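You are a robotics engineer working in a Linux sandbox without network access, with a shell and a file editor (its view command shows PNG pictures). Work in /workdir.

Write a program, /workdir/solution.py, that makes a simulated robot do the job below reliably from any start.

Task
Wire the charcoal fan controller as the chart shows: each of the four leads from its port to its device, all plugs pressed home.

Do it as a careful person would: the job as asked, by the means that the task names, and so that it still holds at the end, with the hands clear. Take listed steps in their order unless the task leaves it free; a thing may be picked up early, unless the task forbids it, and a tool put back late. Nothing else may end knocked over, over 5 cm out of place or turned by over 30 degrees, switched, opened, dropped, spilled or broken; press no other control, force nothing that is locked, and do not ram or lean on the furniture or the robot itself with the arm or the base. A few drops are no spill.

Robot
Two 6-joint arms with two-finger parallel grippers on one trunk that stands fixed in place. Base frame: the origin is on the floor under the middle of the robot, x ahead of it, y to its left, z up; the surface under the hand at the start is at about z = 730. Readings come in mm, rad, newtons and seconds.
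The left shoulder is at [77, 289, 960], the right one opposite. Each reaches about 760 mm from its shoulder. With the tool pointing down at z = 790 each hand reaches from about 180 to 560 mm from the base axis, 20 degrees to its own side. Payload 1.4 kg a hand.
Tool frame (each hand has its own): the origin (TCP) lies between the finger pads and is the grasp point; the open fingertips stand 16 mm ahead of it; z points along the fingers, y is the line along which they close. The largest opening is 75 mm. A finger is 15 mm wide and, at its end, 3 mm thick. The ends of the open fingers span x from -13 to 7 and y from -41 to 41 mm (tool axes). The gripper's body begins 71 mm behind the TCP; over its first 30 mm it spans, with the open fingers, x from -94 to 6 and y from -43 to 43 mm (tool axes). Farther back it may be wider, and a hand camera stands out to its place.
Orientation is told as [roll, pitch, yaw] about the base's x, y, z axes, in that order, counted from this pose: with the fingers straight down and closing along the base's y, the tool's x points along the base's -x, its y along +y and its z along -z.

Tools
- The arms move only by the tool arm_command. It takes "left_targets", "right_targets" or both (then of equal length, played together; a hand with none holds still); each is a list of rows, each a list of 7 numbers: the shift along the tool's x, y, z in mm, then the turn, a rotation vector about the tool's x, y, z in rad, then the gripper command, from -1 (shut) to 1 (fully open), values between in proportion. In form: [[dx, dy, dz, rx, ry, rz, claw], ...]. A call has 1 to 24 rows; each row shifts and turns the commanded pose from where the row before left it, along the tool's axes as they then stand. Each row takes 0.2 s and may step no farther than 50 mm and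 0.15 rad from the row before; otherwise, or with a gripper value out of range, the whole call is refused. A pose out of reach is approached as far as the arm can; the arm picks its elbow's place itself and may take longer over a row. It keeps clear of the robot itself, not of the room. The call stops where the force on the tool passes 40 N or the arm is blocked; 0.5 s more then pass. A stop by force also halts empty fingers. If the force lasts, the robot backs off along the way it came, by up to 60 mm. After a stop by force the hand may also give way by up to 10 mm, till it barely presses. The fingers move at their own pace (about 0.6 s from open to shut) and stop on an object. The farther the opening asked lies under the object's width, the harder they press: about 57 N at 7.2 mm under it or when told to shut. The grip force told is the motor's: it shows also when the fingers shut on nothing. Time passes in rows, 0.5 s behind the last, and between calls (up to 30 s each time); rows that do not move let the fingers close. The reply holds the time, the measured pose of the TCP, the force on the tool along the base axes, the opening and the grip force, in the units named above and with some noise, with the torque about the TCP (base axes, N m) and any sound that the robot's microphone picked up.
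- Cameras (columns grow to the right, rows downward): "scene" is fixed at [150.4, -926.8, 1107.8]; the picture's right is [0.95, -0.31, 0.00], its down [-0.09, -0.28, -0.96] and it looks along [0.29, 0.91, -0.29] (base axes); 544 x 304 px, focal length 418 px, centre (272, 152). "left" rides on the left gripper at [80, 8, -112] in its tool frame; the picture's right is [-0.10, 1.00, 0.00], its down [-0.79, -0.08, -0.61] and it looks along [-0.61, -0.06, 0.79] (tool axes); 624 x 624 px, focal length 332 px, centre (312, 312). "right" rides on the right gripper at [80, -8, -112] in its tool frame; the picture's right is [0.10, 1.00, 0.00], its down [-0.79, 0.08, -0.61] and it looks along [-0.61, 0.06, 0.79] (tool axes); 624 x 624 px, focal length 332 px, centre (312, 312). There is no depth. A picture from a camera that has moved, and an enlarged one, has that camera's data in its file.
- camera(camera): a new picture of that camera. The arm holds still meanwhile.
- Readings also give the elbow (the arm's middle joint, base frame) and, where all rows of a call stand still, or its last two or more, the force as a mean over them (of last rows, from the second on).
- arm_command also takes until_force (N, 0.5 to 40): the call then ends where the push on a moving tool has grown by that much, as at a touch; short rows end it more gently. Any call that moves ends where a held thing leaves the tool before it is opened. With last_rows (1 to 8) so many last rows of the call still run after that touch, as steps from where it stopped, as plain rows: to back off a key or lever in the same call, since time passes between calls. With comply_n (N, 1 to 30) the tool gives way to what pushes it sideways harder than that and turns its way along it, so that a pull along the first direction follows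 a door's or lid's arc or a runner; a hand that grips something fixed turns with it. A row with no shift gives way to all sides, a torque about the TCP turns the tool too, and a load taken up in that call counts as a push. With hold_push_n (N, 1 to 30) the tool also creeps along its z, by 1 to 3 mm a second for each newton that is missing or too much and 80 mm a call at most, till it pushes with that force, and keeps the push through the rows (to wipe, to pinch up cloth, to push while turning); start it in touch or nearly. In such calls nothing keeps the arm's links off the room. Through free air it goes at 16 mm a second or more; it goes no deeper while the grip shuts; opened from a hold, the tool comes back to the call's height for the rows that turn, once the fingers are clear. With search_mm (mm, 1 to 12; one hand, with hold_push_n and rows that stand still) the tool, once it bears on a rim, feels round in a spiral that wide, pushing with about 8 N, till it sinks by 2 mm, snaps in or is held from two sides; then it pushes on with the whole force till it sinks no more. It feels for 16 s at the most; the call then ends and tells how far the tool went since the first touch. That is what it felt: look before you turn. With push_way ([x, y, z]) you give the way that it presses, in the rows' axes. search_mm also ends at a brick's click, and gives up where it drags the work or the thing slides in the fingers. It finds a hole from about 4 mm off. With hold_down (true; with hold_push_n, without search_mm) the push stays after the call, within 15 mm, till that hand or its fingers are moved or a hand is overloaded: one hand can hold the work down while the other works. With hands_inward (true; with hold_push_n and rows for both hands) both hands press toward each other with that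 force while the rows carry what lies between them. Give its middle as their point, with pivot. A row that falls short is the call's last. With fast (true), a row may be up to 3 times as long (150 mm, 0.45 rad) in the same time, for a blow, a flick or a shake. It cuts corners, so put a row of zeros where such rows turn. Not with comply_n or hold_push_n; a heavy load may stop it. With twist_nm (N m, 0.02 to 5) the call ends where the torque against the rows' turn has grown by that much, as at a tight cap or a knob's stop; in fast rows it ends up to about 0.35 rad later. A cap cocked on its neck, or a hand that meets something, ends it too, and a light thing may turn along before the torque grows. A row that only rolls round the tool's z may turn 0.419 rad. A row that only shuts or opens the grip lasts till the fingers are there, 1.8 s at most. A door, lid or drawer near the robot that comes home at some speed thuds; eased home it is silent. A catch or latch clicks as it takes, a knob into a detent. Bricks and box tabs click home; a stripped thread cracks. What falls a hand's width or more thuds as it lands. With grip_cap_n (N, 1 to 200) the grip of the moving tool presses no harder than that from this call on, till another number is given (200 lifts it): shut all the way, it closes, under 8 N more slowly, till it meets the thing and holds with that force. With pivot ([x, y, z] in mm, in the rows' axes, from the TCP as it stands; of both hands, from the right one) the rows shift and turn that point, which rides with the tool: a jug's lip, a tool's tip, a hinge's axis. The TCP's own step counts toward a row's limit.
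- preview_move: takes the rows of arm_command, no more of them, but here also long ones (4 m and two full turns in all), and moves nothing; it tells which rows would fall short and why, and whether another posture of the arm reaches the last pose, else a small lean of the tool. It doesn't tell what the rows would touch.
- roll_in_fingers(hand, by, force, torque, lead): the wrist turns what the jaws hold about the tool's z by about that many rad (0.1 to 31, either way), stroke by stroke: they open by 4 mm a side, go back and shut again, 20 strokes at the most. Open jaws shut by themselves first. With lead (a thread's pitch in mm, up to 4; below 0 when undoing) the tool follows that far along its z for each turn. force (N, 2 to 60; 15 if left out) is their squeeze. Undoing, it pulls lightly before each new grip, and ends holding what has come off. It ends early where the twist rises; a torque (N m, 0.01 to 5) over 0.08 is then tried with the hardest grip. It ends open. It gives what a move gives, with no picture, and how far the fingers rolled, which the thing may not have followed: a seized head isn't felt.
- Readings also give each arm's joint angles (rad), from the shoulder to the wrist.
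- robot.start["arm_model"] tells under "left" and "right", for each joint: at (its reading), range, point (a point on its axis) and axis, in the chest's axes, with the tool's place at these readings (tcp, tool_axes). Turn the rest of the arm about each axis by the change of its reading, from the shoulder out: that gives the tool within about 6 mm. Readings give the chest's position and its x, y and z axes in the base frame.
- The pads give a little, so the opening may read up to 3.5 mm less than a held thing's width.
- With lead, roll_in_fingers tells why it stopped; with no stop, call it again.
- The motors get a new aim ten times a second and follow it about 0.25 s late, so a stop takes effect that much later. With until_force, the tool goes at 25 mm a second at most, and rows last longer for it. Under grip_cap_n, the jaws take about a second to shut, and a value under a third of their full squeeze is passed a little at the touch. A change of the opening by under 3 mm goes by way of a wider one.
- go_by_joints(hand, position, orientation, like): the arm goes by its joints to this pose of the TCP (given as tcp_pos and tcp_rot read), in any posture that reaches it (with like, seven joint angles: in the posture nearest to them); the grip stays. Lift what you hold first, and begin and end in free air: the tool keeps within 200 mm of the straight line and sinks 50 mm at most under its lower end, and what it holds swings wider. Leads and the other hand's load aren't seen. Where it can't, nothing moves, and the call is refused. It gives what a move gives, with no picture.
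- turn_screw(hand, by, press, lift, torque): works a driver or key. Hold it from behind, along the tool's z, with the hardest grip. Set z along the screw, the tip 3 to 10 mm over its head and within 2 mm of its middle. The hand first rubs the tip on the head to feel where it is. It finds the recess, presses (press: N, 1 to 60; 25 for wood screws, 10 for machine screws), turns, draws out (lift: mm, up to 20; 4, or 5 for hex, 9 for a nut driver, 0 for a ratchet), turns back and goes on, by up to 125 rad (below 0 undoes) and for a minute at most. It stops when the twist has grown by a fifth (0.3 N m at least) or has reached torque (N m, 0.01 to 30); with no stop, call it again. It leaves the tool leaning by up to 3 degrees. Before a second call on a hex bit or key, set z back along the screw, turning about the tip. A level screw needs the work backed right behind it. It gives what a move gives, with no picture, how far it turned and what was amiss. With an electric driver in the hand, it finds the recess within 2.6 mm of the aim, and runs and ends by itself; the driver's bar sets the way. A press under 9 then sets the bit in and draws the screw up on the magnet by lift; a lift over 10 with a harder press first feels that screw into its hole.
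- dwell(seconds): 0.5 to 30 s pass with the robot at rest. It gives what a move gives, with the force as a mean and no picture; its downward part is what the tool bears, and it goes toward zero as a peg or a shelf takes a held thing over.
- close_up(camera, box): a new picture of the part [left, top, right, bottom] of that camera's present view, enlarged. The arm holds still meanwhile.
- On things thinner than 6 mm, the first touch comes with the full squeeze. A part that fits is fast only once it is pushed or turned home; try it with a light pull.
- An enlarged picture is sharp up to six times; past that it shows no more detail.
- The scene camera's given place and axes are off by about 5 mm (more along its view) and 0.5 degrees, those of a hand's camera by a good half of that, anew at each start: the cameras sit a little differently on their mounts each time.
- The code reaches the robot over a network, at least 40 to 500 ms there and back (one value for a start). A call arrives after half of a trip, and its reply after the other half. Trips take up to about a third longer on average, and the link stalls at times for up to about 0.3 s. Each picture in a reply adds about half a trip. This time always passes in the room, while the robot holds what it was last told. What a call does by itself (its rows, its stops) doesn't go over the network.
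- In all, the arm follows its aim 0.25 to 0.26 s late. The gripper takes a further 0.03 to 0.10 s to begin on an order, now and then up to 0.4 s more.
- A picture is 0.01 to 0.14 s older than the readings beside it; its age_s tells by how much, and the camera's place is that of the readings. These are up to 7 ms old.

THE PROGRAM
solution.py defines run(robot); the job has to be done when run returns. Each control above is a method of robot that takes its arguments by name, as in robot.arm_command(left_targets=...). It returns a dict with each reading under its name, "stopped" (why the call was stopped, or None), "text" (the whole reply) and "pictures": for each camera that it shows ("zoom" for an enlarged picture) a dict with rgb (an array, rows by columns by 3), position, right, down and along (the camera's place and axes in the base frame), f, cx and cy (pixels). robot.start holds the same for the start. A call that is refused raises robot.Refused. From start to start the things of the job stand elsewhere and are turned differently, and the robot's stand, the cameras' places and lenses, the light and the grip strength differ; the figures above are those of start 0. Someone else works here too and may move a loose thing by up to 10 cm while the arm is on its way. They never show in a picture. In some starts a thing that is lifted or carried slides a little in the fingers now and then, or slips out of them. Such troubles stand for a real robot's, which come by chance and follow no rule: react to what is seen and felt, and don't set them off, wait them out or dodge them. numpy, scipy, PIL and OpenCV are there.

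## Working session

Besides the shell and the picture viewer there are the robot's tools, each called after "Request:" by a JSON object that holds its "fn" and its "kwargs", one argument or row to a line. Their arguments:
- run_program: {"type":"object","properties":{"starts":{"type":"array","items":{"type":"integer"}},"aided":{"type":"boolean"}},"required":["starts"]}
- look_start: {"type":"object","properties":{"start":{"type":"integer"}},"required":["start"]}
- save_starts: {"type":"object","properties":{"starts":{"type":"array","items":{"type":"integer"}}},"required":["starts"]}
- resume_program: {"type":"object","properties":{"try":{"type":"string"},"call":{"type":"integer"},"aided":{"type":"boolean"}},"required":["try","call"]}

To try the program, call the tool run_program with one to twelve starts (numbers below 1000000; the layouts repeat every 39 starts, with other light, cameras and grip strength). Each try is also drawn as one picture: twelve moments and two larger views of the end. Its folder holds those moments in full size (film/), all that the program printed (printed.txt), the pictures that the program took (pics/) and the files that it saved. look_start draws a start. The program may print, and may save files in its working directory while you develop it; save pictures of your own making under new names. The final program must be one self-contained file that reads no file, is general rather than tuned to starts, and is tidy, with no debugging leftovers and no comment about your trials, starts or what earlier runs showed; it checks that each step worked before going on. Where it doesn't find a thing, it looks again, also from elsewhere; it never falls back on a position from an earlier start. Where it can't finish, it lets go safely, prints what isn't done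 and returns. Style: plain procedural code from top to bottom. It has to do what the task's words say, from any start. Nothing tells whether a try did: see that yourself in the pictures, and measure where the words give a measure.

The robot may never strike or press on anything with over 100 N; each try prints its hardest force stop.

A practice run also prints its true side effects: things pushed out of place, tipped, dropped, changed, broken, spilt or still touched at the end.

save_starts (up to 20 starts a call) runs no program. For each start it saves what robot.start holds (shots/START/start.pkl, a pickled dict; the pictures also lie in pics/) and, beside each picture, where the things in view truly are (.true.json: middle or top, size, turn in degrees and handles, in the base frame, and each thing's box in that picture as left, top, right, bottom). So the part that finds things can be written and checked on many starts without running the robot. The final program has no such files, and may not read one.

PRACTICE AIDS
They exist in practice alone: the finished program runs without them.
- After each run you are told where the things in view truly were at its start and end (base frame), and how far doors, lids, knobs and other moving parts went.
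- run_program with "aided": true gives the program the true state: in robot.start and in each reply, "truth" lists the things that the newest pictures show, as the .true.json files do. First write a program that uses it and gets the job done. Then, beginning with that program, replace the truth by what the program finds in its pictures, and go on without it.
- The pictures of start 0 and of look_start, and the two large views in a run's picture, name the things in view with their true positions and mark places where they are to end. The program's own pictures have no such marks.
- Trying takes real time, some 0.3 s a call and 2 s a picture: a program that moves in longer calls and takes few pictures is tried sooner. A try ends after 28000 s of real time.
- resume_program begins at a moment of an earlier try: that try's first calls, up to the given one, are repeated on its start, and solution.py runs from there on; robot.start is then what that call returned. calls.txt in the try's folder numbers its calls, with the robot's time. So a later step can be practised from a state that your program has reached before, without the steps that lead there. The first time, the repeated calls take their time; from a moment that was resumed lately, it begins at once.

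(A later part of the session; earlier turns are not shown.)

```bash
cd /workdir && cat src/d_ring.py src/e_plug.py
```

```text
# ---------------------------------------------------------------- sockets and calibration

def band(inner, outer):
    span = np.arange(-np.ceil(outer) - 1, np.ceil(outer) + 2)
    radius = np.hypot(span[:, None], span)
    kernel = np.clip(radius - inner + 0.5, 0, 1) * np.clip(outer - radius + 0.5, 0, 1)
    return (kernel / kernel.sum()).astype(np.float32)


def name_colour(ring, ground):
    red, green, _ = ring / (ground + 1)
    if ring[2] > 1.25 * ring[0]:
        return "blue"
    if green > 0.67:
        return "yellow"
    return "red" if red > 1.4 * green else "black"


def trace_ring(view, centre, roundness=0.0):
    """Fit a level ring to its two edges; `share` tells how much of them was found, `roundness` holds it in shape."""
    angles = np.linspace(0, 2 * np.pi, 48, endpoint=False)
    spokes = np.stack([np.cos(angles), np.sin(angles), 0 * angles], -1)
    radii, scale, each = np.arange(0, 16, 0.25), 1.0, np.arange(len(angles))
    terms = np.c_[np.tile(np.c_[spokes[:, :2], np.cos(2 * angles), np.sin(2 * angles)], (2, 1)),
                  np.repeat(np.eye(2), len(angles), 0)]
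    shape = roundness * np.array([[0, 0, 1, 0, 0, 0], [0, 0, 0, 1, 0, 0], [0, 0, 0, 0, 1, -np.divide(*RING_RADII)]])
    for _ in range(3):
        polar = sample(view, view.rgb, centre + spokes[:, None] * radii[:, None] * scale)
        profile = np.median(polar, 0)
        colour, ground = profile[(radii > 7.6) & (radii < 9.4)].mean(0), profile[(radii > 12.5) & (radii < 14)].mean(0)
        slope = np.gradient(cv2.GaussianBlur(polar @ (colour - ground), (0, 0), sigmaX=2, sigmaY=0.1), axis=1)
        edges = []
        for rise, low, high in ((slope, 4.0, 8.5), (-slope, 8.5, 13.5)):
            peak = np.where((radii > low) & (radii < high), rise, 0).argmax(1).clip(1, len(radii) - 2)
            before, at, after = rise[each, peak - 1], rise[each, peak], rise[each, peak + 1]
            edges.append(radii[peak] + 0.125 * np.clip((before - after) / (before - 2 * at + after - 1e-9), -2, 2))
        edges, weight = np.concatenate(edges) * scale, np.ones(2 * len(angles))
        for _ in range(6):
            fit = np.linalg.lstsq(np.r_[terms * weight[:, None], shape], np.r_[edges * weight, 0, 0, 0], rcond=None)[0]
            miss = edges - terms @ fit
            weight = 1 / (1 + (miss / 0.25) ** 2)
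        centre = centre + [fit[0], fit[1], 0]
        scale = np.clip((fit[4] + fit[5]) / sum(RING_RADII), 0.7, 1.4)
    is_ring = abs(fit[4] / fit[5] - RING_RADII[0] / RING_RADII[1]) < 0.07
    return SimpleNamespace(centre=centre, scale=scale, colour=name_colour(colour, ground), ground=ground,
                           share=is_ring * np.mean(np.abs(miss) < 0.4))


def find_rings(view):
    """The socket rings in a picture, each as colour and pixel."""
    points = grid((150, -400), (680, 400), SOCKET_Z)
    image = np.log(sample(view, view.rgb, points) + 12)
    score = np.zeros(points.shape[:2], np.float32)
    for scale in (0.87, 1.0, 1.15):
        inside, ring, outside = (cv2.filter2D(image, -1, band(a * scale, b * scale))
                                 for a, b in ((3.5, 5.2), (7.6, 9.8), (12.2, 13.8)))
        spread = np.maximum(cv2.filter2D(image ** 2, -1, band(7.6 * scale, 9.8 * scale)) - ring ** 2, 0).sum(-1)
        score = np.maximum(score, np.maximum(((ring - inside) * (ring - outside)).sum(-1), 0) / (spread + 0.004))
    score *= cv2.erode(sample(view, clear_of_hand(view), points), np.ones((23, 23), np.uint8))
    rings = []
    for point in points[(score > 5) & (score == cv2.dilate(score, np.ones((15, 15), np.uint8)))]:
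        ring = trace_ring(view, point)
        if ring.share > 0.8:
            rings.append((ring.colour, project(view, ring.centre)))
            view.arm.whites.append(ring.ground)
    return rings


def sight_socket(view, place):
    """The socket near `place` as this close view shows it, its distance taken from the ring's size; or None."""
    starts = [place + [x, y, 0] for x in (0, -3, 3) for y in (0, -3, 3)]
    ring = max((trace_ring(view, start, 20.0) for start in starts), key=lambda ring: ring.share)
    eye = view.camera[:3, 3]
    centre = eye + (ring.centre - eye) / ring.scale
    return centre if ring.share > 0.55 and np.linalg.norm(centre - place) < 9 else None


def group_rings(views):
    """Rough places of the sockets by (colour, end): the ports are the four in a row, the devices the others."""
    seen = [[(colour, at_height(view, pixel, SOCKET_Z)) for colour, pixel in view.rings] for view in views]
    rows = []
    for rings in seen:
        for row in itertools.product(*[[place for c, place in rings if c == colour] for colour in COLOURS]):
            spread = np.linalg.svd(row - np.mean(row, 0))[1]
            if spread[0] < 110 and spread[1] < 5:
                rows.append(row)
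    if not rows:
        return {}
    sockets = {(colour, "port"): place for colour, place in zip(COLOURS, np.median(rows, 0))}
    for colour in COLOURS:
        places = np.array([place for rings in seen for c, place in rings
                           if c == colour and np.linalg.norm(place - sockets[colour, "port"]) > 75])
        if len(places):
            near = np.linalg.norm(places[:, None] - places, axis=-1) < 45
            if near.sum(1).max() >= 3:
                sockets[colour, "device"] = np.median(places[near[near.sum(1).argmax()]], 0)
    return sockets


def adjust(arms, views, sockets, gate):
    """Fit joint offsets, camera mounts and the sockets' places to all rings seen within `gate` mm of a socket."""
    keys = list(sockets)
    ports = [k for k, key in enumerate(keys) if key[1] == "port"]
    sightings = np.array([(v, k, *(pixel - view.centre) / view.f) for v, view in enumerate(views)
                          for colour, pixel in view.rings for k, key in enumerate(keys) if key[0] == colour
                          and np.linalg.norm(at_height(view, pixel, sockets[key][2]) - sockets[key]) < gate])
    view_index, key_index = sightings[:, :2].astype(int).T
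    own = [np.array([view.arm is arm for view in views]) for arm in arms]
    angles = np.array([view.q for view in views])

    def use(x):
        for arm, (offset, lens, base) in zip(arms, x[:36].reshape(2, 3, 6)):
            arm.offset = offset / 1000
            arm.mount = arm.told_mount @ frame(turn(lens[3:] / 1000), lens[:3])
            arm.base = frame(turn(base[3:] / 1000), base[:3] + arm.point[0] - turn(base[3:] / 1000) @ arm.point[0])
        return x[36:36 + 3 * len(keys)].reshape(-1, 3), x[36 + 3 * len(keys):].reshape(-1, 6)

    def misfit(x):
        places, play = use(x)
        cameras, fingertips = np.zeros((len(views), 4, 4)), []
        for arm, mine in zip(arms, own):
            tools = calibrated(arm, angles[mine] + play[mine] / 1000)
            cameras[mine] = tools @ arm.mount
            fingertips.append((tools - forward(arm, angles[mine]))[:, :3, 3].mean(0))
        cameras = cameras[view_index]
        local = np.einsum("ni,nij->nj", places[key_index] - cameras[:, :3, 3], cameras[:, :3, :3])
        miss = (local[:, :2] / local[:, 2:] - sightings[:, 2:]).ravel() / 0.0004
        return np.r_[miss / (1 + (miss / 3) ** 2) ** 0.25, (x[:36].reshape(2, 3, 6) / MODEL_DOUBT).ravel(),
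                     np.ravel(fingertips) / 5, play.ravel() / 2, np.diff(places[ports, 2]) / 0.05]

    guess = np.r_[np.zeros(36), np.ravel(list(sockets.values())), np.zeros(6 * len(views))]
    places, _ = use(least_squares(misfit, guess, max_nfev=40).x)
    for view in views:
        place_view(view)
    return dict(zip(keys, places))


def look_for_rings(arm, pose, views):
    pose = within_reach(arm, pose)
    if pose is not None and pose[2, 3] > TABLE_Z + 110:
        move(arm, pose)
        views.append(shoot(arm))
        views[-1].rings = find_rings(views[-1])


def calibrate(arms):
    """Look at the sockets from many sides. Corrects the arms' models and returns the sockets' places."""
    views, sockets = [], {}
    for ahead, aside in ((400, 30), (400, -30), (470, 110), (470, -110), (330, 110), (330, -110)):
        arm = arms[aside < 0]
        look_for_rings(arm, view_pose([ahead, aside, SOCKET_Z], -arm.side * 15, 12, 0, 340), views)
        sockets = group_rings(views)
        if sockets:
            break
        park(arm)
    else:
        raise Trouble("the controller was not found")
    middle = np.mean([sockets[colour, "port"] for colour in COLOURS], 0) + [80, 0, 0]
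    for extra in (0, 50):
        for arm in sorted(arms, key=lambda other: other is not views[-1].arm):
            for aside, yaw, tilt, roll, distance in ((110, 0, 5, -10, 330), (70, -10, 25, 10, 290),
                                                     (90, 40, 25, -12, 300), (10, 85, 15, 10, 280),
                                                     (60, 85, 0, -10, 320), (0, 40, 5, 12, 320), (100, 15, 15, 0, 260)):
                look_for_rings(arm, view_pose(middle + [extra / 2, arm.side * aside, 0], -arm.side * yaw, tilt,
                                              arm.side * roll, distance + extra), views)
            park(arm)
        sockets = group_rings(views)
        if len(sockets) == 8:
            return adjust(arms, views, adjust(arms, views, sockets, 50), 4)
    raise Trouble("not all sockets were found")


# ---------------------------------------------------------------- seeing plugs and cables

def colour_map(view, colour, on_wood=True):
    """How much each pixel looks like a lead of this colour, from 0 to 1."""
    wide = view.f < 600
    rgb = (cv2.GaussianBlur(view.rgb, (0, 0), 0.6 if wide else 1.2) + 2) / np.median(view.arm.whites, 0)
    red, green, blue = np.moveaxis(rgb / rgb.sum(-1, keepdims=True), -1, 0)
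    if colour == "red":
        likeness = np.minimum(0.33 - green, red - 0.40) / 0.13
    elif colour == "yellow":
        likeness = np.minimum((green - blue - 0.13) / 0.15, (green - 0.34) / 0.04)
    elif colour == "blue":
        likeness = (blue - red) / 0.25
    elif wide:      # thin black things blur into the table, so they are judged against what is round them
        ground = cv2.medianBlur(view.rgb.astype(np.uint8), 45) / np.median(view.arm.whites, 0)
        darker = 1 - rgb / (ground + 0.02)
        likeness = np.minimum.reduce([(darker[..., 0] - 0.14) / 0.42, (darker[..., 2] + 0.04) / 0.15,
                                      (green - 0.28) / 0.03])
    else:
        likeness = np.minimum((0.58 - rgb[..., 0]) / 0.28, (0.15 - np.abs(red - blue)) / 0.09)
    if colour == "black" and on_wood:       # the sheen on a black plug is grey, which wood is not
        likeness = np.maximum(likeness, np.minimum.reduce([(0.82 - rgb[..., 0]) / 0.2, (0.115 - np.abs(red - blue)) / 0.06,
                                                           (green - 0.29) / 0.03]))
    return np.clip(likeness, 0, 1).astype(np.float32)


def outline(eye, rear, axis):
    """Points on the silhouettes of plugs, and the outward normals there. `rear` is the middle of the body's back."""
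    rear, axis = rear[..., None, :], axis[..., None, :]
    sight = unit(rear + axis * BODY_LENGTH / 2 - eye)
    across = unit(np.cross(axis, sight))
    onward = np.cross(sight, across)
    facing = (axis * sight).sum(-1, keepdims=True)
    rim = np.cross(across, axis) * np.sign((np.cross(across, axis) * onward).sum(-1, keepdims=True))
    points, normals = [], []
    for sign in (1, -1):
        for stations, radii in ((np.linspace(2.5, BODY_LENGTH - 1, 12), np.full(12, PLUG_RADIUS)),
                                (np.linspace(-8.5, -4.5, 4), np.linspace(2.9, 3.4, 4))):
            points.append(rear + axis * stations[:, None] + sign * across * radii[:, None])
            normals.append(sign * across + 0 * points[-1])
        for station, radius, way, angles in ((BODY_LENGTH, PLUG_RADIUS - 0.1, 1, np.radians([20, 32, 44, 55, 65, 80])),
                                             (0.0, 5.3, -1, np.radians([22, 35])),
                                             (-BOOT_LENGTH, 2.75, -1, np.radians([30, 38]))):
            cos, sin = np.cos(angles)[:, None], np.sin(angles)[:, None]
            points.append(rear + axis * station + radius * (sign * across * cos + way * rim * sin))
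            normals.append(unit(sign * across * cos * np.abs(facing) + way * onward * sin))
    return np.concatenate(points, -2), np.concatenate(normals, -2)


def outline_scores(view, likeness, clear, rears, axes, reach):
    """For each proposed plug, how well its silhouette parts the colour from the rest, up to 1."""
    scores = []
    for first in range(0, len(rears), 8000):
        points, normals = outline(view.camera[:3, 3], rears[first:first + 8000], axes[first:first + 8000])
        inner, outer = points - normals * reach, points + normals * reach
        weight = sample(view, clear, inner) * sample(view, clear, outer)
        step = sample(view, likeness, inner) - sample(view, likeness, outer)
        scores.append((step * weight).sum(1) / np.maximum(weight.sum(1), 0.7 * weight.shape[1]))
    return np.concatenate(scores)


def resting_height(pitch):
    """How high the middle of a plug's rear is when the plug rests on its nose at this pitch in radians."""
    return PLUG_RADIUS * np.cos(pitch) + BODY_LENGTH * np.maximum(np.sin(pitch), 0) + 12 * np.maximum(pitch - 0.33, 0)


def find_plugs(view, colour, table, centre, reach, pitches=(0,)):
    """Plugs of a colour that rest on the table within reach of a place, the best first, each as score, rear and axis."""
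    likeness, clear = colour_map(view, colour), clear_of_hand(view)
    points = grid(centre[:2] - reach, centre[:2] + reach, table + PLUG_RADIUS, 1.5)
    own = cv2.morphologyEx((sample(view, likeness * clear, points) > 0.5).astype(np.uint8), cv2.MORPH_CLOSE, disc(3))
    depth = 1.5 * cv2.distanceTransform(own, cv2.DIST_L2, 5)
    widest = cv2.dilate(depth, np.ones((5, 5), np.uint8))
    middles = points[(depth > 4.4) & (depth > widest - 1.6) & (cv2.dilate(depth, np.ones((13, 13), np.uint8)) < 13)]
    if not len(middles):
        return []
    index, heading, pitch = np.array(list(itertools.product(range(len(middles)), range(0, 360, 8), pitches))).T
    heading, pitch = np.radians(heading), np.radians(pitch)
    axes = np.c_[np.cos(heading) * np.cos(pitch), np.sin(heading) * np.cos(pitch), -np.sin(pitch)]
    heights = table + resting_height(pitch) + axes[:, 2] * BODY_LENGTH / 2
    rears = at_height(view, project(view, middles[index]), heights[:, None]) - axes * BODY_LENGTH / 2
    scores, plugs = outline_scores(view, likeness, clear, rears, axes, 1.9) - 0.05 * pitch, []
    while scores.max() > 0.35:
        best = scores.argmax()
        plugs.append(SimpleNamespace(colour=colour, score=scores[best], rear=rears[best], axis=axes[best]))
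        scores[(np.linalg.norm(middles - middles[index[best]], axis=1) < 11)[index]] = 0
    return plugs


def fit_plug(view, likeness, clear, plug, doubts):
    """Fit a plug's silhouette to the edges in a close view. `doubts` maps rear and axis to weighted prior errors."""
    eye, rear, axis = view.camera[:3, 3], plug.rear, plug.axis
    sideways = np.linalg.svd(axis[None])[2][1:]
    rgb = cv2.GaussianBlur(view.rgb, (0, 0), 1.0)

    def placed(x):
        return plug.rear + x[:3], unit(plug.axis + x[3:] @ sideways / 20)

    x = np.zeros(5)
    for reach in (2.2, 1.2, 0.6):
        points, normals = outline(eye, rear, axis)
        steps = np.arange(-reach - 0.5, reach + 0.5, 0.05)
        line = points[:, None] + normals[:, None] * steps[:, None]
        like = sample(view, likeness, line)
        slope = np.linalg.norm(np.gradient(cv2.blur(sample(view, rgb, line), (3, 1)), axis=1), axis=-1)[:, 10:-10]
        drop = np.clip(like[:, :-20] - like[:, 20:], 0, 1) * sample(view, clear, line)[:, 20:]
        peak, each = (slope * drop).argmax(1), np.arange(len(points))
        near = np.abs(np.arange(slope.shape[1]) - peak[:, None]) <= 4
        shift = (near * slope ** 3 * steps[10:-10]).sum(1) / ((near * slope ** 3).sum(1) + 1e-9)
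        edges, found = unit(points + normals * shift[:, None] - eye), drop[each, peak] > 0.35

        def gaps(x):
            model = outline(eye, *placed(x))[0] - eye
            return ((edges * np.linalg.norm(model, axis=1, keepdims=True) - model) * normals).sum(1) * found

        def misfit(x):
            miss = gaps(x) / (0.15 * reach)
            return np.r_[miss / np.sqrt(1 + (miss / 2.5) ** 2), doubts(*placed(x))]

        x = least_squares(misfit, x, diff_step=None, x_scale=1.0, max_nfev=30).x
        rear, axis = placed(x)
    visible = sample(view, clear, (points + normals * 0.5)[None])[0] > 0.5
    score = (found & (np.abs(gaps(x)) < 0.35)).sum() / max(visible.sum(), 0.5 * len(points))
    return SimpleNamespace(colour=plug.colour, rear=rear, axis=axis, score=score)


def sight_lying(view, plug, table):
    """The plug that rests near this one, measured in a close view, or None.
    Its cable may prop it up; `foot` is where its rear would be if it lay flat."""
    likeness, clear, found, least = colour_map(view, plug.colour), clear_of_hand(view), None, 0.55
    for pitches, play in (((0,), 0.02), ((8, 16, 26, 38), 0.3)):
        seen = [other for other in find_plugs(view, plug.colour, table, plug.rear, 45, pitches) if other.score > 0.45]
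        if seen:
            best = max(seen, key=lambda other: other.score - np.linalg.norm(other.rear - plug.rear) / 80)
            fitted = fit_plug(view, likeness, clear, best, lambda rear, axis: [
                (rear[2] - table - resting_height(-np.arcsin(axis[2]))) / 0.8, axis[2] / play])
            fitted.foot = fitted.rear - UP * any(pitches) * max(0, fitted.rear[2] - table - PLUG_RADIUS)
            if fitted.score > least:
                found, least = fitted, fitted.score + 0.08
        if least > 0.98:
            break
    return found


def clear_of_others(view, colour):
    """1 where the picture shows neither the hand nor a lead of another bright colour, which may hide a plug's edge."""
    others = np.max([colour_map(view, other) for other in COLOURS if other not in (colour, "black")], 0)
    return clear_of_hand(view, 0.0) * cv2.erode((others < 0.7).astype(np.float32), disc(9))


def sight_held(view, held, spread, slip=4.0):
    """The plug between the fingers, in the tool's frame, or None.
    It is sought within `spread` degrees of `held`, from which it may have slipped by about `slip` mm."""
    likeness, clear = colour_map(view, held.colour, False), clear_of_others(view, held.colour)
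    tries = np.array(list(itertools.product(np.arange(-6, 6.1, 1.5), (-1, 0, 1), (-3, 0, 3),
                                            np.radians(np.arange(-spread, spread + 1, 3)))))
    rears = apply(view.tool, held.rear + tries[:, :3])
    axes = turn(tries[:, 3:] * [0, 1, 0]) @ held.axis @ view.tool[:3, :3].T
    scores = outline_scores(view, likeness, clear, rears, axes, 1.0)
    best = (scores - 0.002 * (tries[:, :3] ** 2).sum(1)).argmax()
    to_tool = np.linalg.inv(view.tool)

    def doubts(rear, axis):
        return np.r_[(apply(to_tool, rear) - held.rear) / [slip, 0.7, slip], axis @ view.tool[:3, 1] / 0.03]

    plug = fit_plug(view, likeness, clear, SimpleNamespace(colour=held.colour, rear=rears[best], axis=axes[best]), doubts)
    plug.rear, plug.axis = apply(to_tool, plug.rear), plug.axis @ view.tool[:3, :3]
    return plug if plug.score > 0.55 else None


def sight_standing(view, colour, socket):
    """The plug that stands in this socket, or None."""
    likeness, clear = colour_map(view, colour, False), clear_of_others(view, colour)
    rears = socket + UP * BODY_LENGTH + list(itertools.product(range(-5, 6), range(-5, 6), (0, 4)))
    scores = outline_scores(view, likeness, clear, rears, 0 * rears - UP, 1.0)
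    plug = fit_plug(view, likeness, clear, SimpleNamespace(colour=colour, rear=rears[scores.argmax()], axis=-UP),
                    lambda rear, axis: np.r_[(rear - socket - UP * BODY_LENGTH) / 2, axis[:2] / 0.02])
    note("  standing", colour, round(float(scores.max()), 2), round(float(plug.score), 2), plug.rear - socket)
    return plug if plug.score > 0.45 else None


def middle_of(plug):
    return plug.rear + plug.axis * BODY_LENGTH / 2


def tip_of(plug):
    return plug.rear + plug.axis * (BODY_LENGTH + PIN_LENGTH[plug.colour])


def lean_of(held):
    return np.degrees(np.arctan2(held.axis[0], held.axis[2]))


def bare_table(view):
    """1 where the picture shows nothing but the table's wood."""
    rgb = (cv2.GaussianBlur(view.rgb, (0, 0), 0.7 if view.f < 600 else 1.5) + 2) / np.median(view.arm.whites, 0)
    seen = clear_of_hand(view)
    light, tint = rgb.sum(-1), rgb / rgb.sum(-1, keepdims=True)
    warm = (seen > 0) & (np.abs(tint[..., 0] - tint[..., 2] - 0.17) < 0.08)
    if not warm.any():
        return 0 * seen
    return seen * (np.linalg.norm(tint - np.median(tint[warm], 0), axis=-1) < 0.06) * (light > 0.4 * np.median(light[warm]))


def disc(diameter):
    return cv2.getStructuringElement(cv2.MORPH_ELLIPSE, (diameter, diameter))


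def finger_room(view, plug):
    """How far from the plug's axis the nearest other thing lies at the place where the fingers are to close."""
    along, aside = np.meshgrid(np.arange(-8, 14, 0.75), np.arange(-60, 60, 0.75))
    way = level(bearing(plug.axis))
    points = plug.rear - 2 * UP + along[..., None] * way + aside[..., None] * np.cross(UP, way)
    taken = (sample(view, clear_of_hand(view) - bare_table(view), points) > 0.5).astype(np.uint8)
    return np.abs(aside[(cv2.morphologyEx(taken, cv2.MORPH_OPEN, disc(3)) > 0) & (np.abs(aside) > 10)]).min(initial=60)


def map_lead(view, colour, table, centre):
    """A plan of the table round `centre`: its points, this colour's lead, and the distance to everything else."""
    points = grid(centre[:2] - 330, centre[:2] + 330, table + CABLE_RADIUS, 1.5)
    own = (sample(view, colour_map(view, colour) * clear_of_hand(view), points) > 0.4).astype(np.uint8)
    lead = own & (1 - cv2.dilate(cv2.morphologyEx(own, cv2.MORPH_OPEN, disc(15)), disc(9)))
    taken = (sample(view, bare_table(view), points) < 0.5) & (1 - cv2.dilate(lead, disc(5)))
    room = 1.5 * cv2.distanceTransform(1 - cv2.morphologyEx(taken, cv2.MORPH_OPEN, np.ones((2, 2))), cv2.DIST_L2, 5)
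    return SimpleNamespace(points=points, lead=points[(lead > 0) & (room > 10)], room=room)


def trace_cable(view, colour, start, heading, anchors):
    """Follow a cable from a point, through crossings and behind what hides it, but not to its seated end.
    Returns its points, 4 mm apart."""
    likeness = np.minimum(2 * colour_map(view, colour), 1) * clear_of_hand(view)
    for anchor in anchors:
        cv2.circle(likeness, project(view, anchor + UP * 40).astype(int).tolist(), 22, -1.0, -1)
    bends = np.array([-22, -13, -7, -3, 0, 3, 7, 13, 22])
    paths, headings, scores, best = start[None, None], np.array([heading]), np.zeros(1), (0, start[None])
    for weight in 0.95 ** np.arange(70):
        parents = np.repeat(np.arange(len(paths)), len(bends))
        headings = (headings[:, None] + bends).ravel()
        ends = paths[parents, -1] + 4 * level(headings)
        on, left, right = sample(view, likeness, ends + np.multiply.outer([0, 7, -7], level(headings + 90)), cv2.BORDER_REPLICATE)
        gains = on - 0.3 * np.minimum(left, right).clip(0) - 0.25 - np.tile(bends / 22, len(paths)) ** 2
        scores = scores[parents] + weight * gains
        order = np.argsort(-scores)
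        cells = np.round(np.c_[ends[:, :2] / 2, headings / 8])[order]
        kept = order[np.sort(np.unique(cells, axis=0, return_index=True)[1])[:600]]
        paths = np.concatenate([paths[parents[kept]], ends[kept, None]], 1)
        headings, scores = headings[kept], scores[kept]
        if scores[0] > best[0]:
            best = scores[0], paths[0]
    return best[1]


def pinch_quality(view, colour, places, ways, radius):
    """For each place, how surely this colour's lead runs along the way there with bare table on both sides, up to 1."""
    def mean_over(image, offsets):
        along, aside = (steps.reshape(-1, 1) for steps in np.meshgrid(np.linspace(-8, 8, 7), offsets))
        return sample(view, image, places[:, None] + ways[:, None] * along + np.cross(UP, ways)[:, None] * aside).mean(1)

    on = mean_over(colour_map(view, colour) * clear_of_hand(view), [-0.6 * radius, 0, 0.6 * radius])
    return on * mean_over(bare_table(view), np.outer([1, -1], radius + np.array([3.5, 6, 8.5, 11, 13.5]))) ** 3
```

```bash
cd /workdir && cat src/f_bench.py src/g_pick.py
```

```text
# ---------------------------------------------------------------- the equipment as obstacles

def make_bench(sockets):
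    """The equipment's frame: its origin on the table under the row of ports, x toward the devices."""
    ports = np.array([sockets[colour, "port"] for colour in COLOURS])
    ahead = unit(np.cross(ports[0] - ports[3], UP))
    ahead *= np.sign((sockets["red", "device"] - ports[0]) @ ahead)
    pose = frame(np.array([ahead, np.cross(UP, ahead), UP]).T, ports.mean(0) - UP * CONTROLLER_HEIGHT)
    return SimpleNamespace(sockets=sockets, pose=pose, ahead=ahead, left=pose[:3, 1], table=pose[2, 3], seated=set())


def on_bench(bench, points):
    return apply(np.linalg.inv(bench.pose), points)


def clearance(bench, points, controller=True, needles=True):
    """The least distance from these points to the boxes and the seated plugs."""
    solids = [(*CONTROLLER_BOX, CONTROLLER_HEIGHT)] if controller else []
    for (colour, end), socket in bench.sockets.items():
        x, y, top = on_bench(bench, socket)
        if end == "device":
            solids += [(x + near, x + far, y + right, y + left, top)
                       for near, far, right, left in DEVICE_BOXES[colour] + NEEDLE_BOXES[colour] * needles]
        if (colour, end) in bench.seated:
            solids.append((x - 7, x + 7, y - 7, y + 7, top + BODY_LENGTH + BOOT_LENGTH + 12))
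    x, y, z = on_bench(bench, points).T[..., None]
    near, far, right, left, top = np.array(solids).T
    gaps = np.maximum([np.maximum(near - x, x - far), np.maximum(right - y, y - left), z - top], 0)
    return np.linalg.norm(gaps, axis=0).min()


def anchors_of(bench, colour):
    """The sockets in which this lead is seated."""
    return [bench.sockets[key] for key in bench.seated if key[0] == colour]


def hand_fits(arm, bench, pose, opening, margin=5.0, controller=True):
    """Whether the arm reaches this pose with the hand clear of the equipment."""
    return clearance(bench, apply(pose, hand_points(opening)), controller) > margin and reachable(arm, pose, 0.08)


def azimuth(arm, place):
    return bearing(place - arm.point[0])


# ---------------------------------------------------------------- taking a plug from the table

def grip_point(tilt, radius):
    """Where in the tool the axis of a lying plug or cable belongs when the fingertips touch the table."""
    x = 1.5 if radius == PLUG_RADIUS else 4.5
    return np.array([x, 0, 16 - (radius - (6.5 - x) * np.sin(np.radians(tilt))) / np.cos(np.radians(tilt))])


def grasp_pose(place, axis, tilt, radius=PLUG_RADIUS):
    return tool_pose(place, bearing(axis), tilt, point=grip_point(tilt, radius))


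def grasp_tilt(arm, bench, place, axis, tilts, radius=PLUG_RADIUS):
    """The first of these tilts at which the hand can grasp a thing that lies here, or None.
    Places beyond the devices are left alone, because the chart stands there."""
    if on_bench(bench, place)[0] > 268 or abs(wrap(bearing(axis) - azimuth(arm, place))) > 110:
        return None
    for tilt in tilts:
        pose = grasp_pose(place, axis, tilt, radius)
        if hand_fits(arm, bench, pose, 22) and reachable(arm, shifted(pose, UP * 70), 0.08):
            return tilt
    return None


def touch_down(arm, pose, force):
    """Lower the fingertips on to the table at this pose and leave them resting there with this force."""
    move(arm, shifted(pose, UP * 15), step=20)
    settle(arm, shifted(pose, UP * 5), 1.5, tries=3)
    for depth in (5, 10, 15):
        step_to(arm, shifted(pose, -UP * depth), 6)
        if where(arm)[2, 3] > pose[2, 3] - depth + 3:
            break
    send(arm, [aim_for(arm, where(arm), -UP * force, FINGERTIP)])


def free_plugs(view, bench, colour, target):
    """The plugs of this colour that lie in view round the target, each confirmed in an enlarged picture."""
    guesses = [guess for guess in find_plugs(view, colour, bench.table, target, 330)
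               if guess.score > 0.42 and clearance(bench, np.linspace(middle_of(guess), view.camera[:3, 3], 100), needles=False) > 0]
    plugs = []
    for guess in guesses[:4]:
        if all(np.linalg.norm(middle_of(guess) - middle_of(plug)) > 22 for plug in plugs):
            close = shoot_at(view.arm, guess.rear, 130)
            plug = sight_lying(close, guess, bench.table)
            if plug and all(np.linalg.norm(middle_of(plug) - middle_of(other)) > 10 for other in plugs):
                plug.room = finger_room(close, plug)
                plugs.append(plug)
        if len(plugs) == 2 - len(anchors_of(bench, colour)):
            break
    note("survey", colour, len(guesses), [(round(float(p.score), 2), on_bench(bench, p.rear)[:2].round(), round(bearing(p.axis)), int(p.room)) for p in plugs])
    return plugs


def table_views(arm, bench):
    """Pictures of this arm's side of the table from one place after another, each with the spot that it looks at."""
    for ahead, aside, yaw in ((210, 300, 0), (60, 280, 0), (190, 110, -45), (-30, 200, -60), (330, 280, -20), (150, -150, -50)):
        target = apply(bench.pose, [ahead, arm.side * aside, 0])
        if look_at(arm, target, 370, bearing(bench.ahead) + arm.side * yaw):
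            yield shoot(arm), target


def survey(arm, bench, colour):
    """Look over the table for free plugs of this colour. Returns them, the handiest first, and the views taken."""
    views = []
    for view, target in table_views(arm, bench):
        views.append(view)
        plugs = free_plugs(view, bench, colour, target)
        if plugs:
            return sorted(plugs, key=lambda plug: abs(on_bench(bench, plug.rear)[1]) / 100 - min(plug.room, 22)), views
    return [], views


def inner_first(arm, bench, colours):
    """The colours, that of the lead nearest to the equipment first, so that no lead is drawn across a loose one."""
    def distance_out(colour):
        aside = arm.side * on_bench(bench, map_lead(view, colour, bench.table, target).lead)[:, 1]
        note("inner", colour, (aside > 0).sum(), np.median(aside[aside > 0]))
        return np.median(aside[aside > 0]) if (aside > 0).sum() > 20 else np.inf

    for view, target in table_views(arm, bench):
        return sorted(colours, key=distance_out)
    return colours


def pick(arm, bench, plug, tilts):
    """Take a lying plug by its rear end. Returns it in the tool's frame, or None if the fingers have no room."""
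    tilt = grasp_tilt(arm, bench, plug.foot, plug.axis, tilts)
    if tilt is None or plug.room < 12:
        return None
    arm.claw = claw_for(30)
    travel(arm, shifted(grasp_pose(plug.foot, plug.axis, tilt), UP * 70))
    view = shoot_at(arm, plug.rear, 220)
    plug = sight_lying(view, plug, bench.table)
    if plug is None:
        note("not seen")
        return None
    room, tilt = finger_room(view, plug), grasp_tilt(arm, bench, plug.foot, plug.axis, tilts)
    note("room", room, "tilt", tilt, on_bench(bench, plug.rear))
    if room < 14 or tilt is None:
        return None
    opening = min(30, 2 * room - 8)
    arm.claw = claw_for(opening if hand_fits(arm, bench, grasp_pose(plug.foot, plug.axis, tilt), opening) else 22)
    for _ in range(4):
        touch_down(arm, grasp_pose(plug.foot, plug.axis, tilt), 0.5)
        view = shoot_at(arm, plug.rear, 130)
        plug = sight_lying(view, plug, apply(view.tool, FINGERTIP)[2]) or plug
        miss = apply(np.linalg.inv(view.tool), plug.foot) - grip_point(tilt, PLUG_RADIUS)
        note("down", miss, round(plug.score, 2), round(apply(view.tool, FINGERTIP)[2] - bench.table, 1), round(plug.rear[2] - plug.foot[2], 1))
        if -1.8 < miss[0] < 2.6 and abs(miss[1]) < 3.5:
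            break
    if plug.rear[2] > plug.foot[2] + 2.5:
        settle(arm, shifted(where(arm), plug.rear - plug.foot))
    to_tool = np.linalg.inv(where(arm))
    set_grip(arm, 0, 10)
    if not 10 < arm.opening < 13:
        raise Trouble("the fingers did not close on the plug")
    move(arm, shifted(where(arm), UP * 20), step=10)
    set_grip(arm, 0)
    return SimpleNamespace(colour=plug.colour, rear=apply(to_tool, plug.rear) * [1, 0, 1],
                           axis=unit(to_tool[:3, :3] @ plug.axis * [1, 0, 1]),
                           source=SimpleNamespace(colour=plug.colour, rear=plug.foot, axis=level(bearing(plug.axis))))


def holds_behind(view, bench, plug):
    """Places where this plug's lead can be taken, from the body back along the cable.
    Each has the way to the plug's nose, the length of cable up to the plug, and a cost."""
    start = at_height(view, project(view, plug.rear - plug.axis * BOOT_LENGTH), bench.table + CABLE_RADIUS)
    path = trace_cable(view, plug.colour, start, bearing(-plug.axis), anchors_of(bench, plug.colour))
    parts = [(PLUG_RADIUS, middle_of(plug)[None], level(bearing(plug.axis))[None], [-BODY_LENGTH / 2])]
    if len(path) > 6:
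        parts.append((CABLE_RADIUS, path[4:-2], unit(path[2:-4] - path[6:]), BOOT_LENGTH + 4 * np.arange(4, len(path) - 2)))
    return [SimpleNamespace(colour=plug.colour, radius=radius, place=place, way=way, behind=behind, cost=behind / 120 - 3 * quality)
            for radius, places, ways, lengths in parts
            for place, way, behind, quality in zip(places, ways, lengths, pinch_quality(view, plug.colour, places, ways, radius))
            if quality > 0.12]


def holds_anywhere(view, bench, colour):
    """Places where the cable of a plug that does not show can be taken, the farther from its seated end the cheaper."""
    places, holds = map_lead(view, colour, bench.table, at_height(view, [312, 160], bench.table)).lead[::4][:2000], []
    if len(places):
        ways = level(np.arange(-90, 90, 15))
        qualities = pinch_quality(view, colour, np.repeat(places, len(ways), 0), np.tile(ways, (len(places), 1)), CABLE_RADIUS)
        for place, quality in zip(places, qualities.reshape(len(places), -1)):
            slack = min([np.linalg.norm(place - anchor) for anchor in anchors_of(bench, colour)] + [300])
            if quality.max() > 0.4:
                holds.append(SimpleNamespace(colour=colour, radius=CABLE_RADIUS, place=place, way=ways[quality.argmax()],
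                                             behind=110.0, cost=6 - slack / 100 - 3 * quality.max()))
    return holds


def free_spot(arm, bench, view, hold, behind, swing, tilts):
    """The hand's pose, and the plug's heading, that lay the plug in the roomiest place on this arm's side; or None.
    With a `swing` the plug lies on the camera's side of the fingers and can only be turned that far from the arm."""
    plan, spots = map_lead(view, hold.colour, bench.table, apply(bench.pose, [150, arm.side * 290, 0])), []
    for ahead, aside in itertools.product(range(60, 221, 40), range(170, 421, 25)):
        spot = apply(bench.pose, [ahead, arm.side * aside, PLUG_RADIUS])
        heading = level(azimuth(arm, spot) + swing) if swing else bench.ahead
        cells = np.round(([spot + heading * step for step in range(-40, 70, 10)] - plan.points[0, 0])[:, :2] / 1.5)
        room = plan.room[tuple(np.clip(cells, 0, np.array(plan.room.shape) - 1).astype(int).T)].min()
        strain = sum(max(0, np.linalg.norm(spot - heading * behind - anchor) + hold.behind + 130 - LEAD_LENGTH)
                     for anchor in anchors_of(bench, hold.colour))
        spots.append((min(room, 45) - strain - abs(ahead - 150) / 15 - abs(aside - 290) / 15, spot, heading))
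    for _, spot, heading in sorted(spots, key=lambda entry: -entry[0]):
        end = grasp_pose(spot - heading * behind + UP * (hold.radius - 2), -heading if swing else heading, 12, hold.radius)
        if grasp_tilt(arm, bench, spot + heading * 25, heading, tilts) is not None and hand_fits(arm, bench, end, 22):
            note("  spot", on_bench(bench, spot)[:2])
            return end, heading
    return None


def pinch(arm, bench, hold, way, tilt):
    """Take the lead near this hold in a light grip, from which it slides when it is caught. Returns whether it is held."""
    opening = 2 * hold.radius + 17
    arm.claw = claw_for(opening)
    travel(arm, shifted(grasp_pose(hold.place, way, tilt, hold.radius), UP * 60))
    along, aside, angle = np.array(list(itertools.product(range(-16, 17, 4), range(-20, 21), range(-40, 41, 8)))).T
    places, ways = hold.place + np.outer(along, way) + np.outer(aside, np.cross(UP, way)), level(bearing(way) + angle)
    qualities = pinch_quality(shoot_at(arm, hold.place, 220), hold.colour, places, ways, hold.radius)
    best = (qualities * (1 - np.abs(along) / 80 - np.abs(aside) / 60 - np.abs(angle) / 300)).argmax()
    poses = [grasp_pose(places[best], heading, tilt, hold.radius) for heading in (ways[best], way)]
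    poses = [pose for pose in poses if hand_fits(arm, bench, pose, opening, 2)]
    note("  aim", round(float(qualities[best]), 2), along[best], aside[best], angle[best], len(poses))
    if qualities[best] < 0.15 or not poses:
        return False
    touch_down(arm, poses[0], 1.5)
    set_grip(arm, 2 * CABLE_RADIUS - 1.1, 8)
    note("pinched", arm.opening, arm.reply[arm.name + "_finger_force"])
    if arm.reply[arm.name + "_finger_force"] > 2.5:
        return True
    set_grip(arm, opening)
    return False


def draw_to(arm, bench, end, heading, height):
    """Carry the pinched lead to this pose at a height, the last stretch backward so that the plug trails, and let go."""
    lifted = within_reach(arm, shifted(where(arm), UP * height))
    starts = [shifted(end, heading * run + UP * (height - 10)) for run in (110, 80, 50, 20, 0)]
    start = next((pose for pose in starts if hand_fits(arm, bench, pose, 4) and on_bench(bench, pose[:3, 3])[0] < 230), end)
    if lifted is None:
        raise Trouble("the lead cannot be lifted")
    move(arm, lifted, step=12)
    between = [shifted(lifted, (start - lifted)[:3, 3] * part) for part in np.linspace(0, 1, 8)]
    if all(hand_fits(arm, bench, pose, 4) for pose in between) and start[:3, 1] @ lifted[:3, 1] > -0.5:
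        move(arm, start, step=20)
    else:
        travel(arm, start, 20)
    move(arm, shifted(end, UP * 10), end, step=15)
    note("  laid", arm.opening, arm.reply[arm.name + "_finger_force"])
    let_go(arm, 30)


def fetch(arm, bench, view, holds, tilts, tried, high):
    """Take the lead at the best of these holds that is not yet tried and bring its plug to a free place within reach,
    along the table or lifted `high`. Returns whether the lead was moved."""
    misses = 0
    for hold in sorted(holds, key=lambda hold: hold.cost):
        if any(np.linalg.norm(hold.place - place) < 14 for place in tried):
            continue
        for way in (hold.way, -hold.way):
            tilt = grasp_tilt(arm, bench, hold.place, way, (6, 14, 22, 30), hold.radius)
            if tilt is not None:
                break
        else:
            continue
        tried.append(hold.place)
        swing = 78 * np.sign(wrap(bearing(hold.way) - azimuth(arm, hold.place))) * (way @ hold.way < 0)
        note("fetch", on_bench(bench, hold.place)[:2], round(bearing(way)), tilt, hold.behind, swing, round(hold.cost, 2))
        goal = free_spot(arm, bench, view, hold, min(hold.behind, 100 if swing else 180), swing, tilts)
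        if goal and pinch(arm, bench, hold, way, tilt):
            draw_to(arm, bench, *goal, 25 + bool(high or swing) * np.clip(0.7 * hold.behind, 15, 100))
            return True
        misses += 1
        if misses == 3:
            break
    return False


def take_plug(arm, bench, colour, tilts, shift_first):
    """Find a free plug of this colour and take it. Plugs that cannot be taken as they lie are first drawn into the open."""
    tried = []

    def fetch_one(plugs):
        holds = [hold for plug in plugs for hold in holds_behind(views[-1], bench, plug)]
        return fetch(arm, bench, views[0], holds, tilts, tried, attempt > 2)

    for attempt in range(7):
        plugs, views = survey(arm, bench, colour)
        awkward = [plug for plug in plugs if grasp_tilt(arm, bench, plug.foot, plug.axis, tilts) is None]
        if not views or attempt < 2 and fetch_one(plugs if shift_first and not attempt else awkward):
            continue
        for plug in plugs:
            held = pick(arm, bench, plug, tilts)
            if held:
                return held
        if not fetch_one(plugs):
            holds = [hold for view in views for hold in holds_anywhere(view, bench, colour)]
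            if not fetch(arm, bench, views[0], holds, tilts, tried, True) and attempt:
                break
    raise Trouble("no plug could be taken")


def put_down(arm, bench, held):
    """Lay a held plug back where it was taken: set its pin on the table and let it swing down in a loose grip."""
    source, length = held.source, BODY_LENGTH + PIN_LENGTH[held.colour]
    slope = np.radians(np.clip(90 - 35 + lean_of(held), 0, 85))
    poses = [tool_pose(tip_of(source) + length * (UP * np.sin(angle) - source.axis * np.cos(angle)) + UP * (2 - 10 * np.sin(angle)),
                       bearing(source.axis), 35, point=held.rear) for angle in np.linspace(slope, 0, 5)]
    shift = within_reach(arm, shifted(poses[0], UP * 10))
    if shift is None:
        raise Trouble("the plug cannot be laid down")
    travel(arm, shift, 25)
    set_grip(arm, 0, 3)
    move(arm, *[shifted(pose, (shift - poses[0])[:3, 3] * [1, 1, 0]) for pose in poses], step=8)
```

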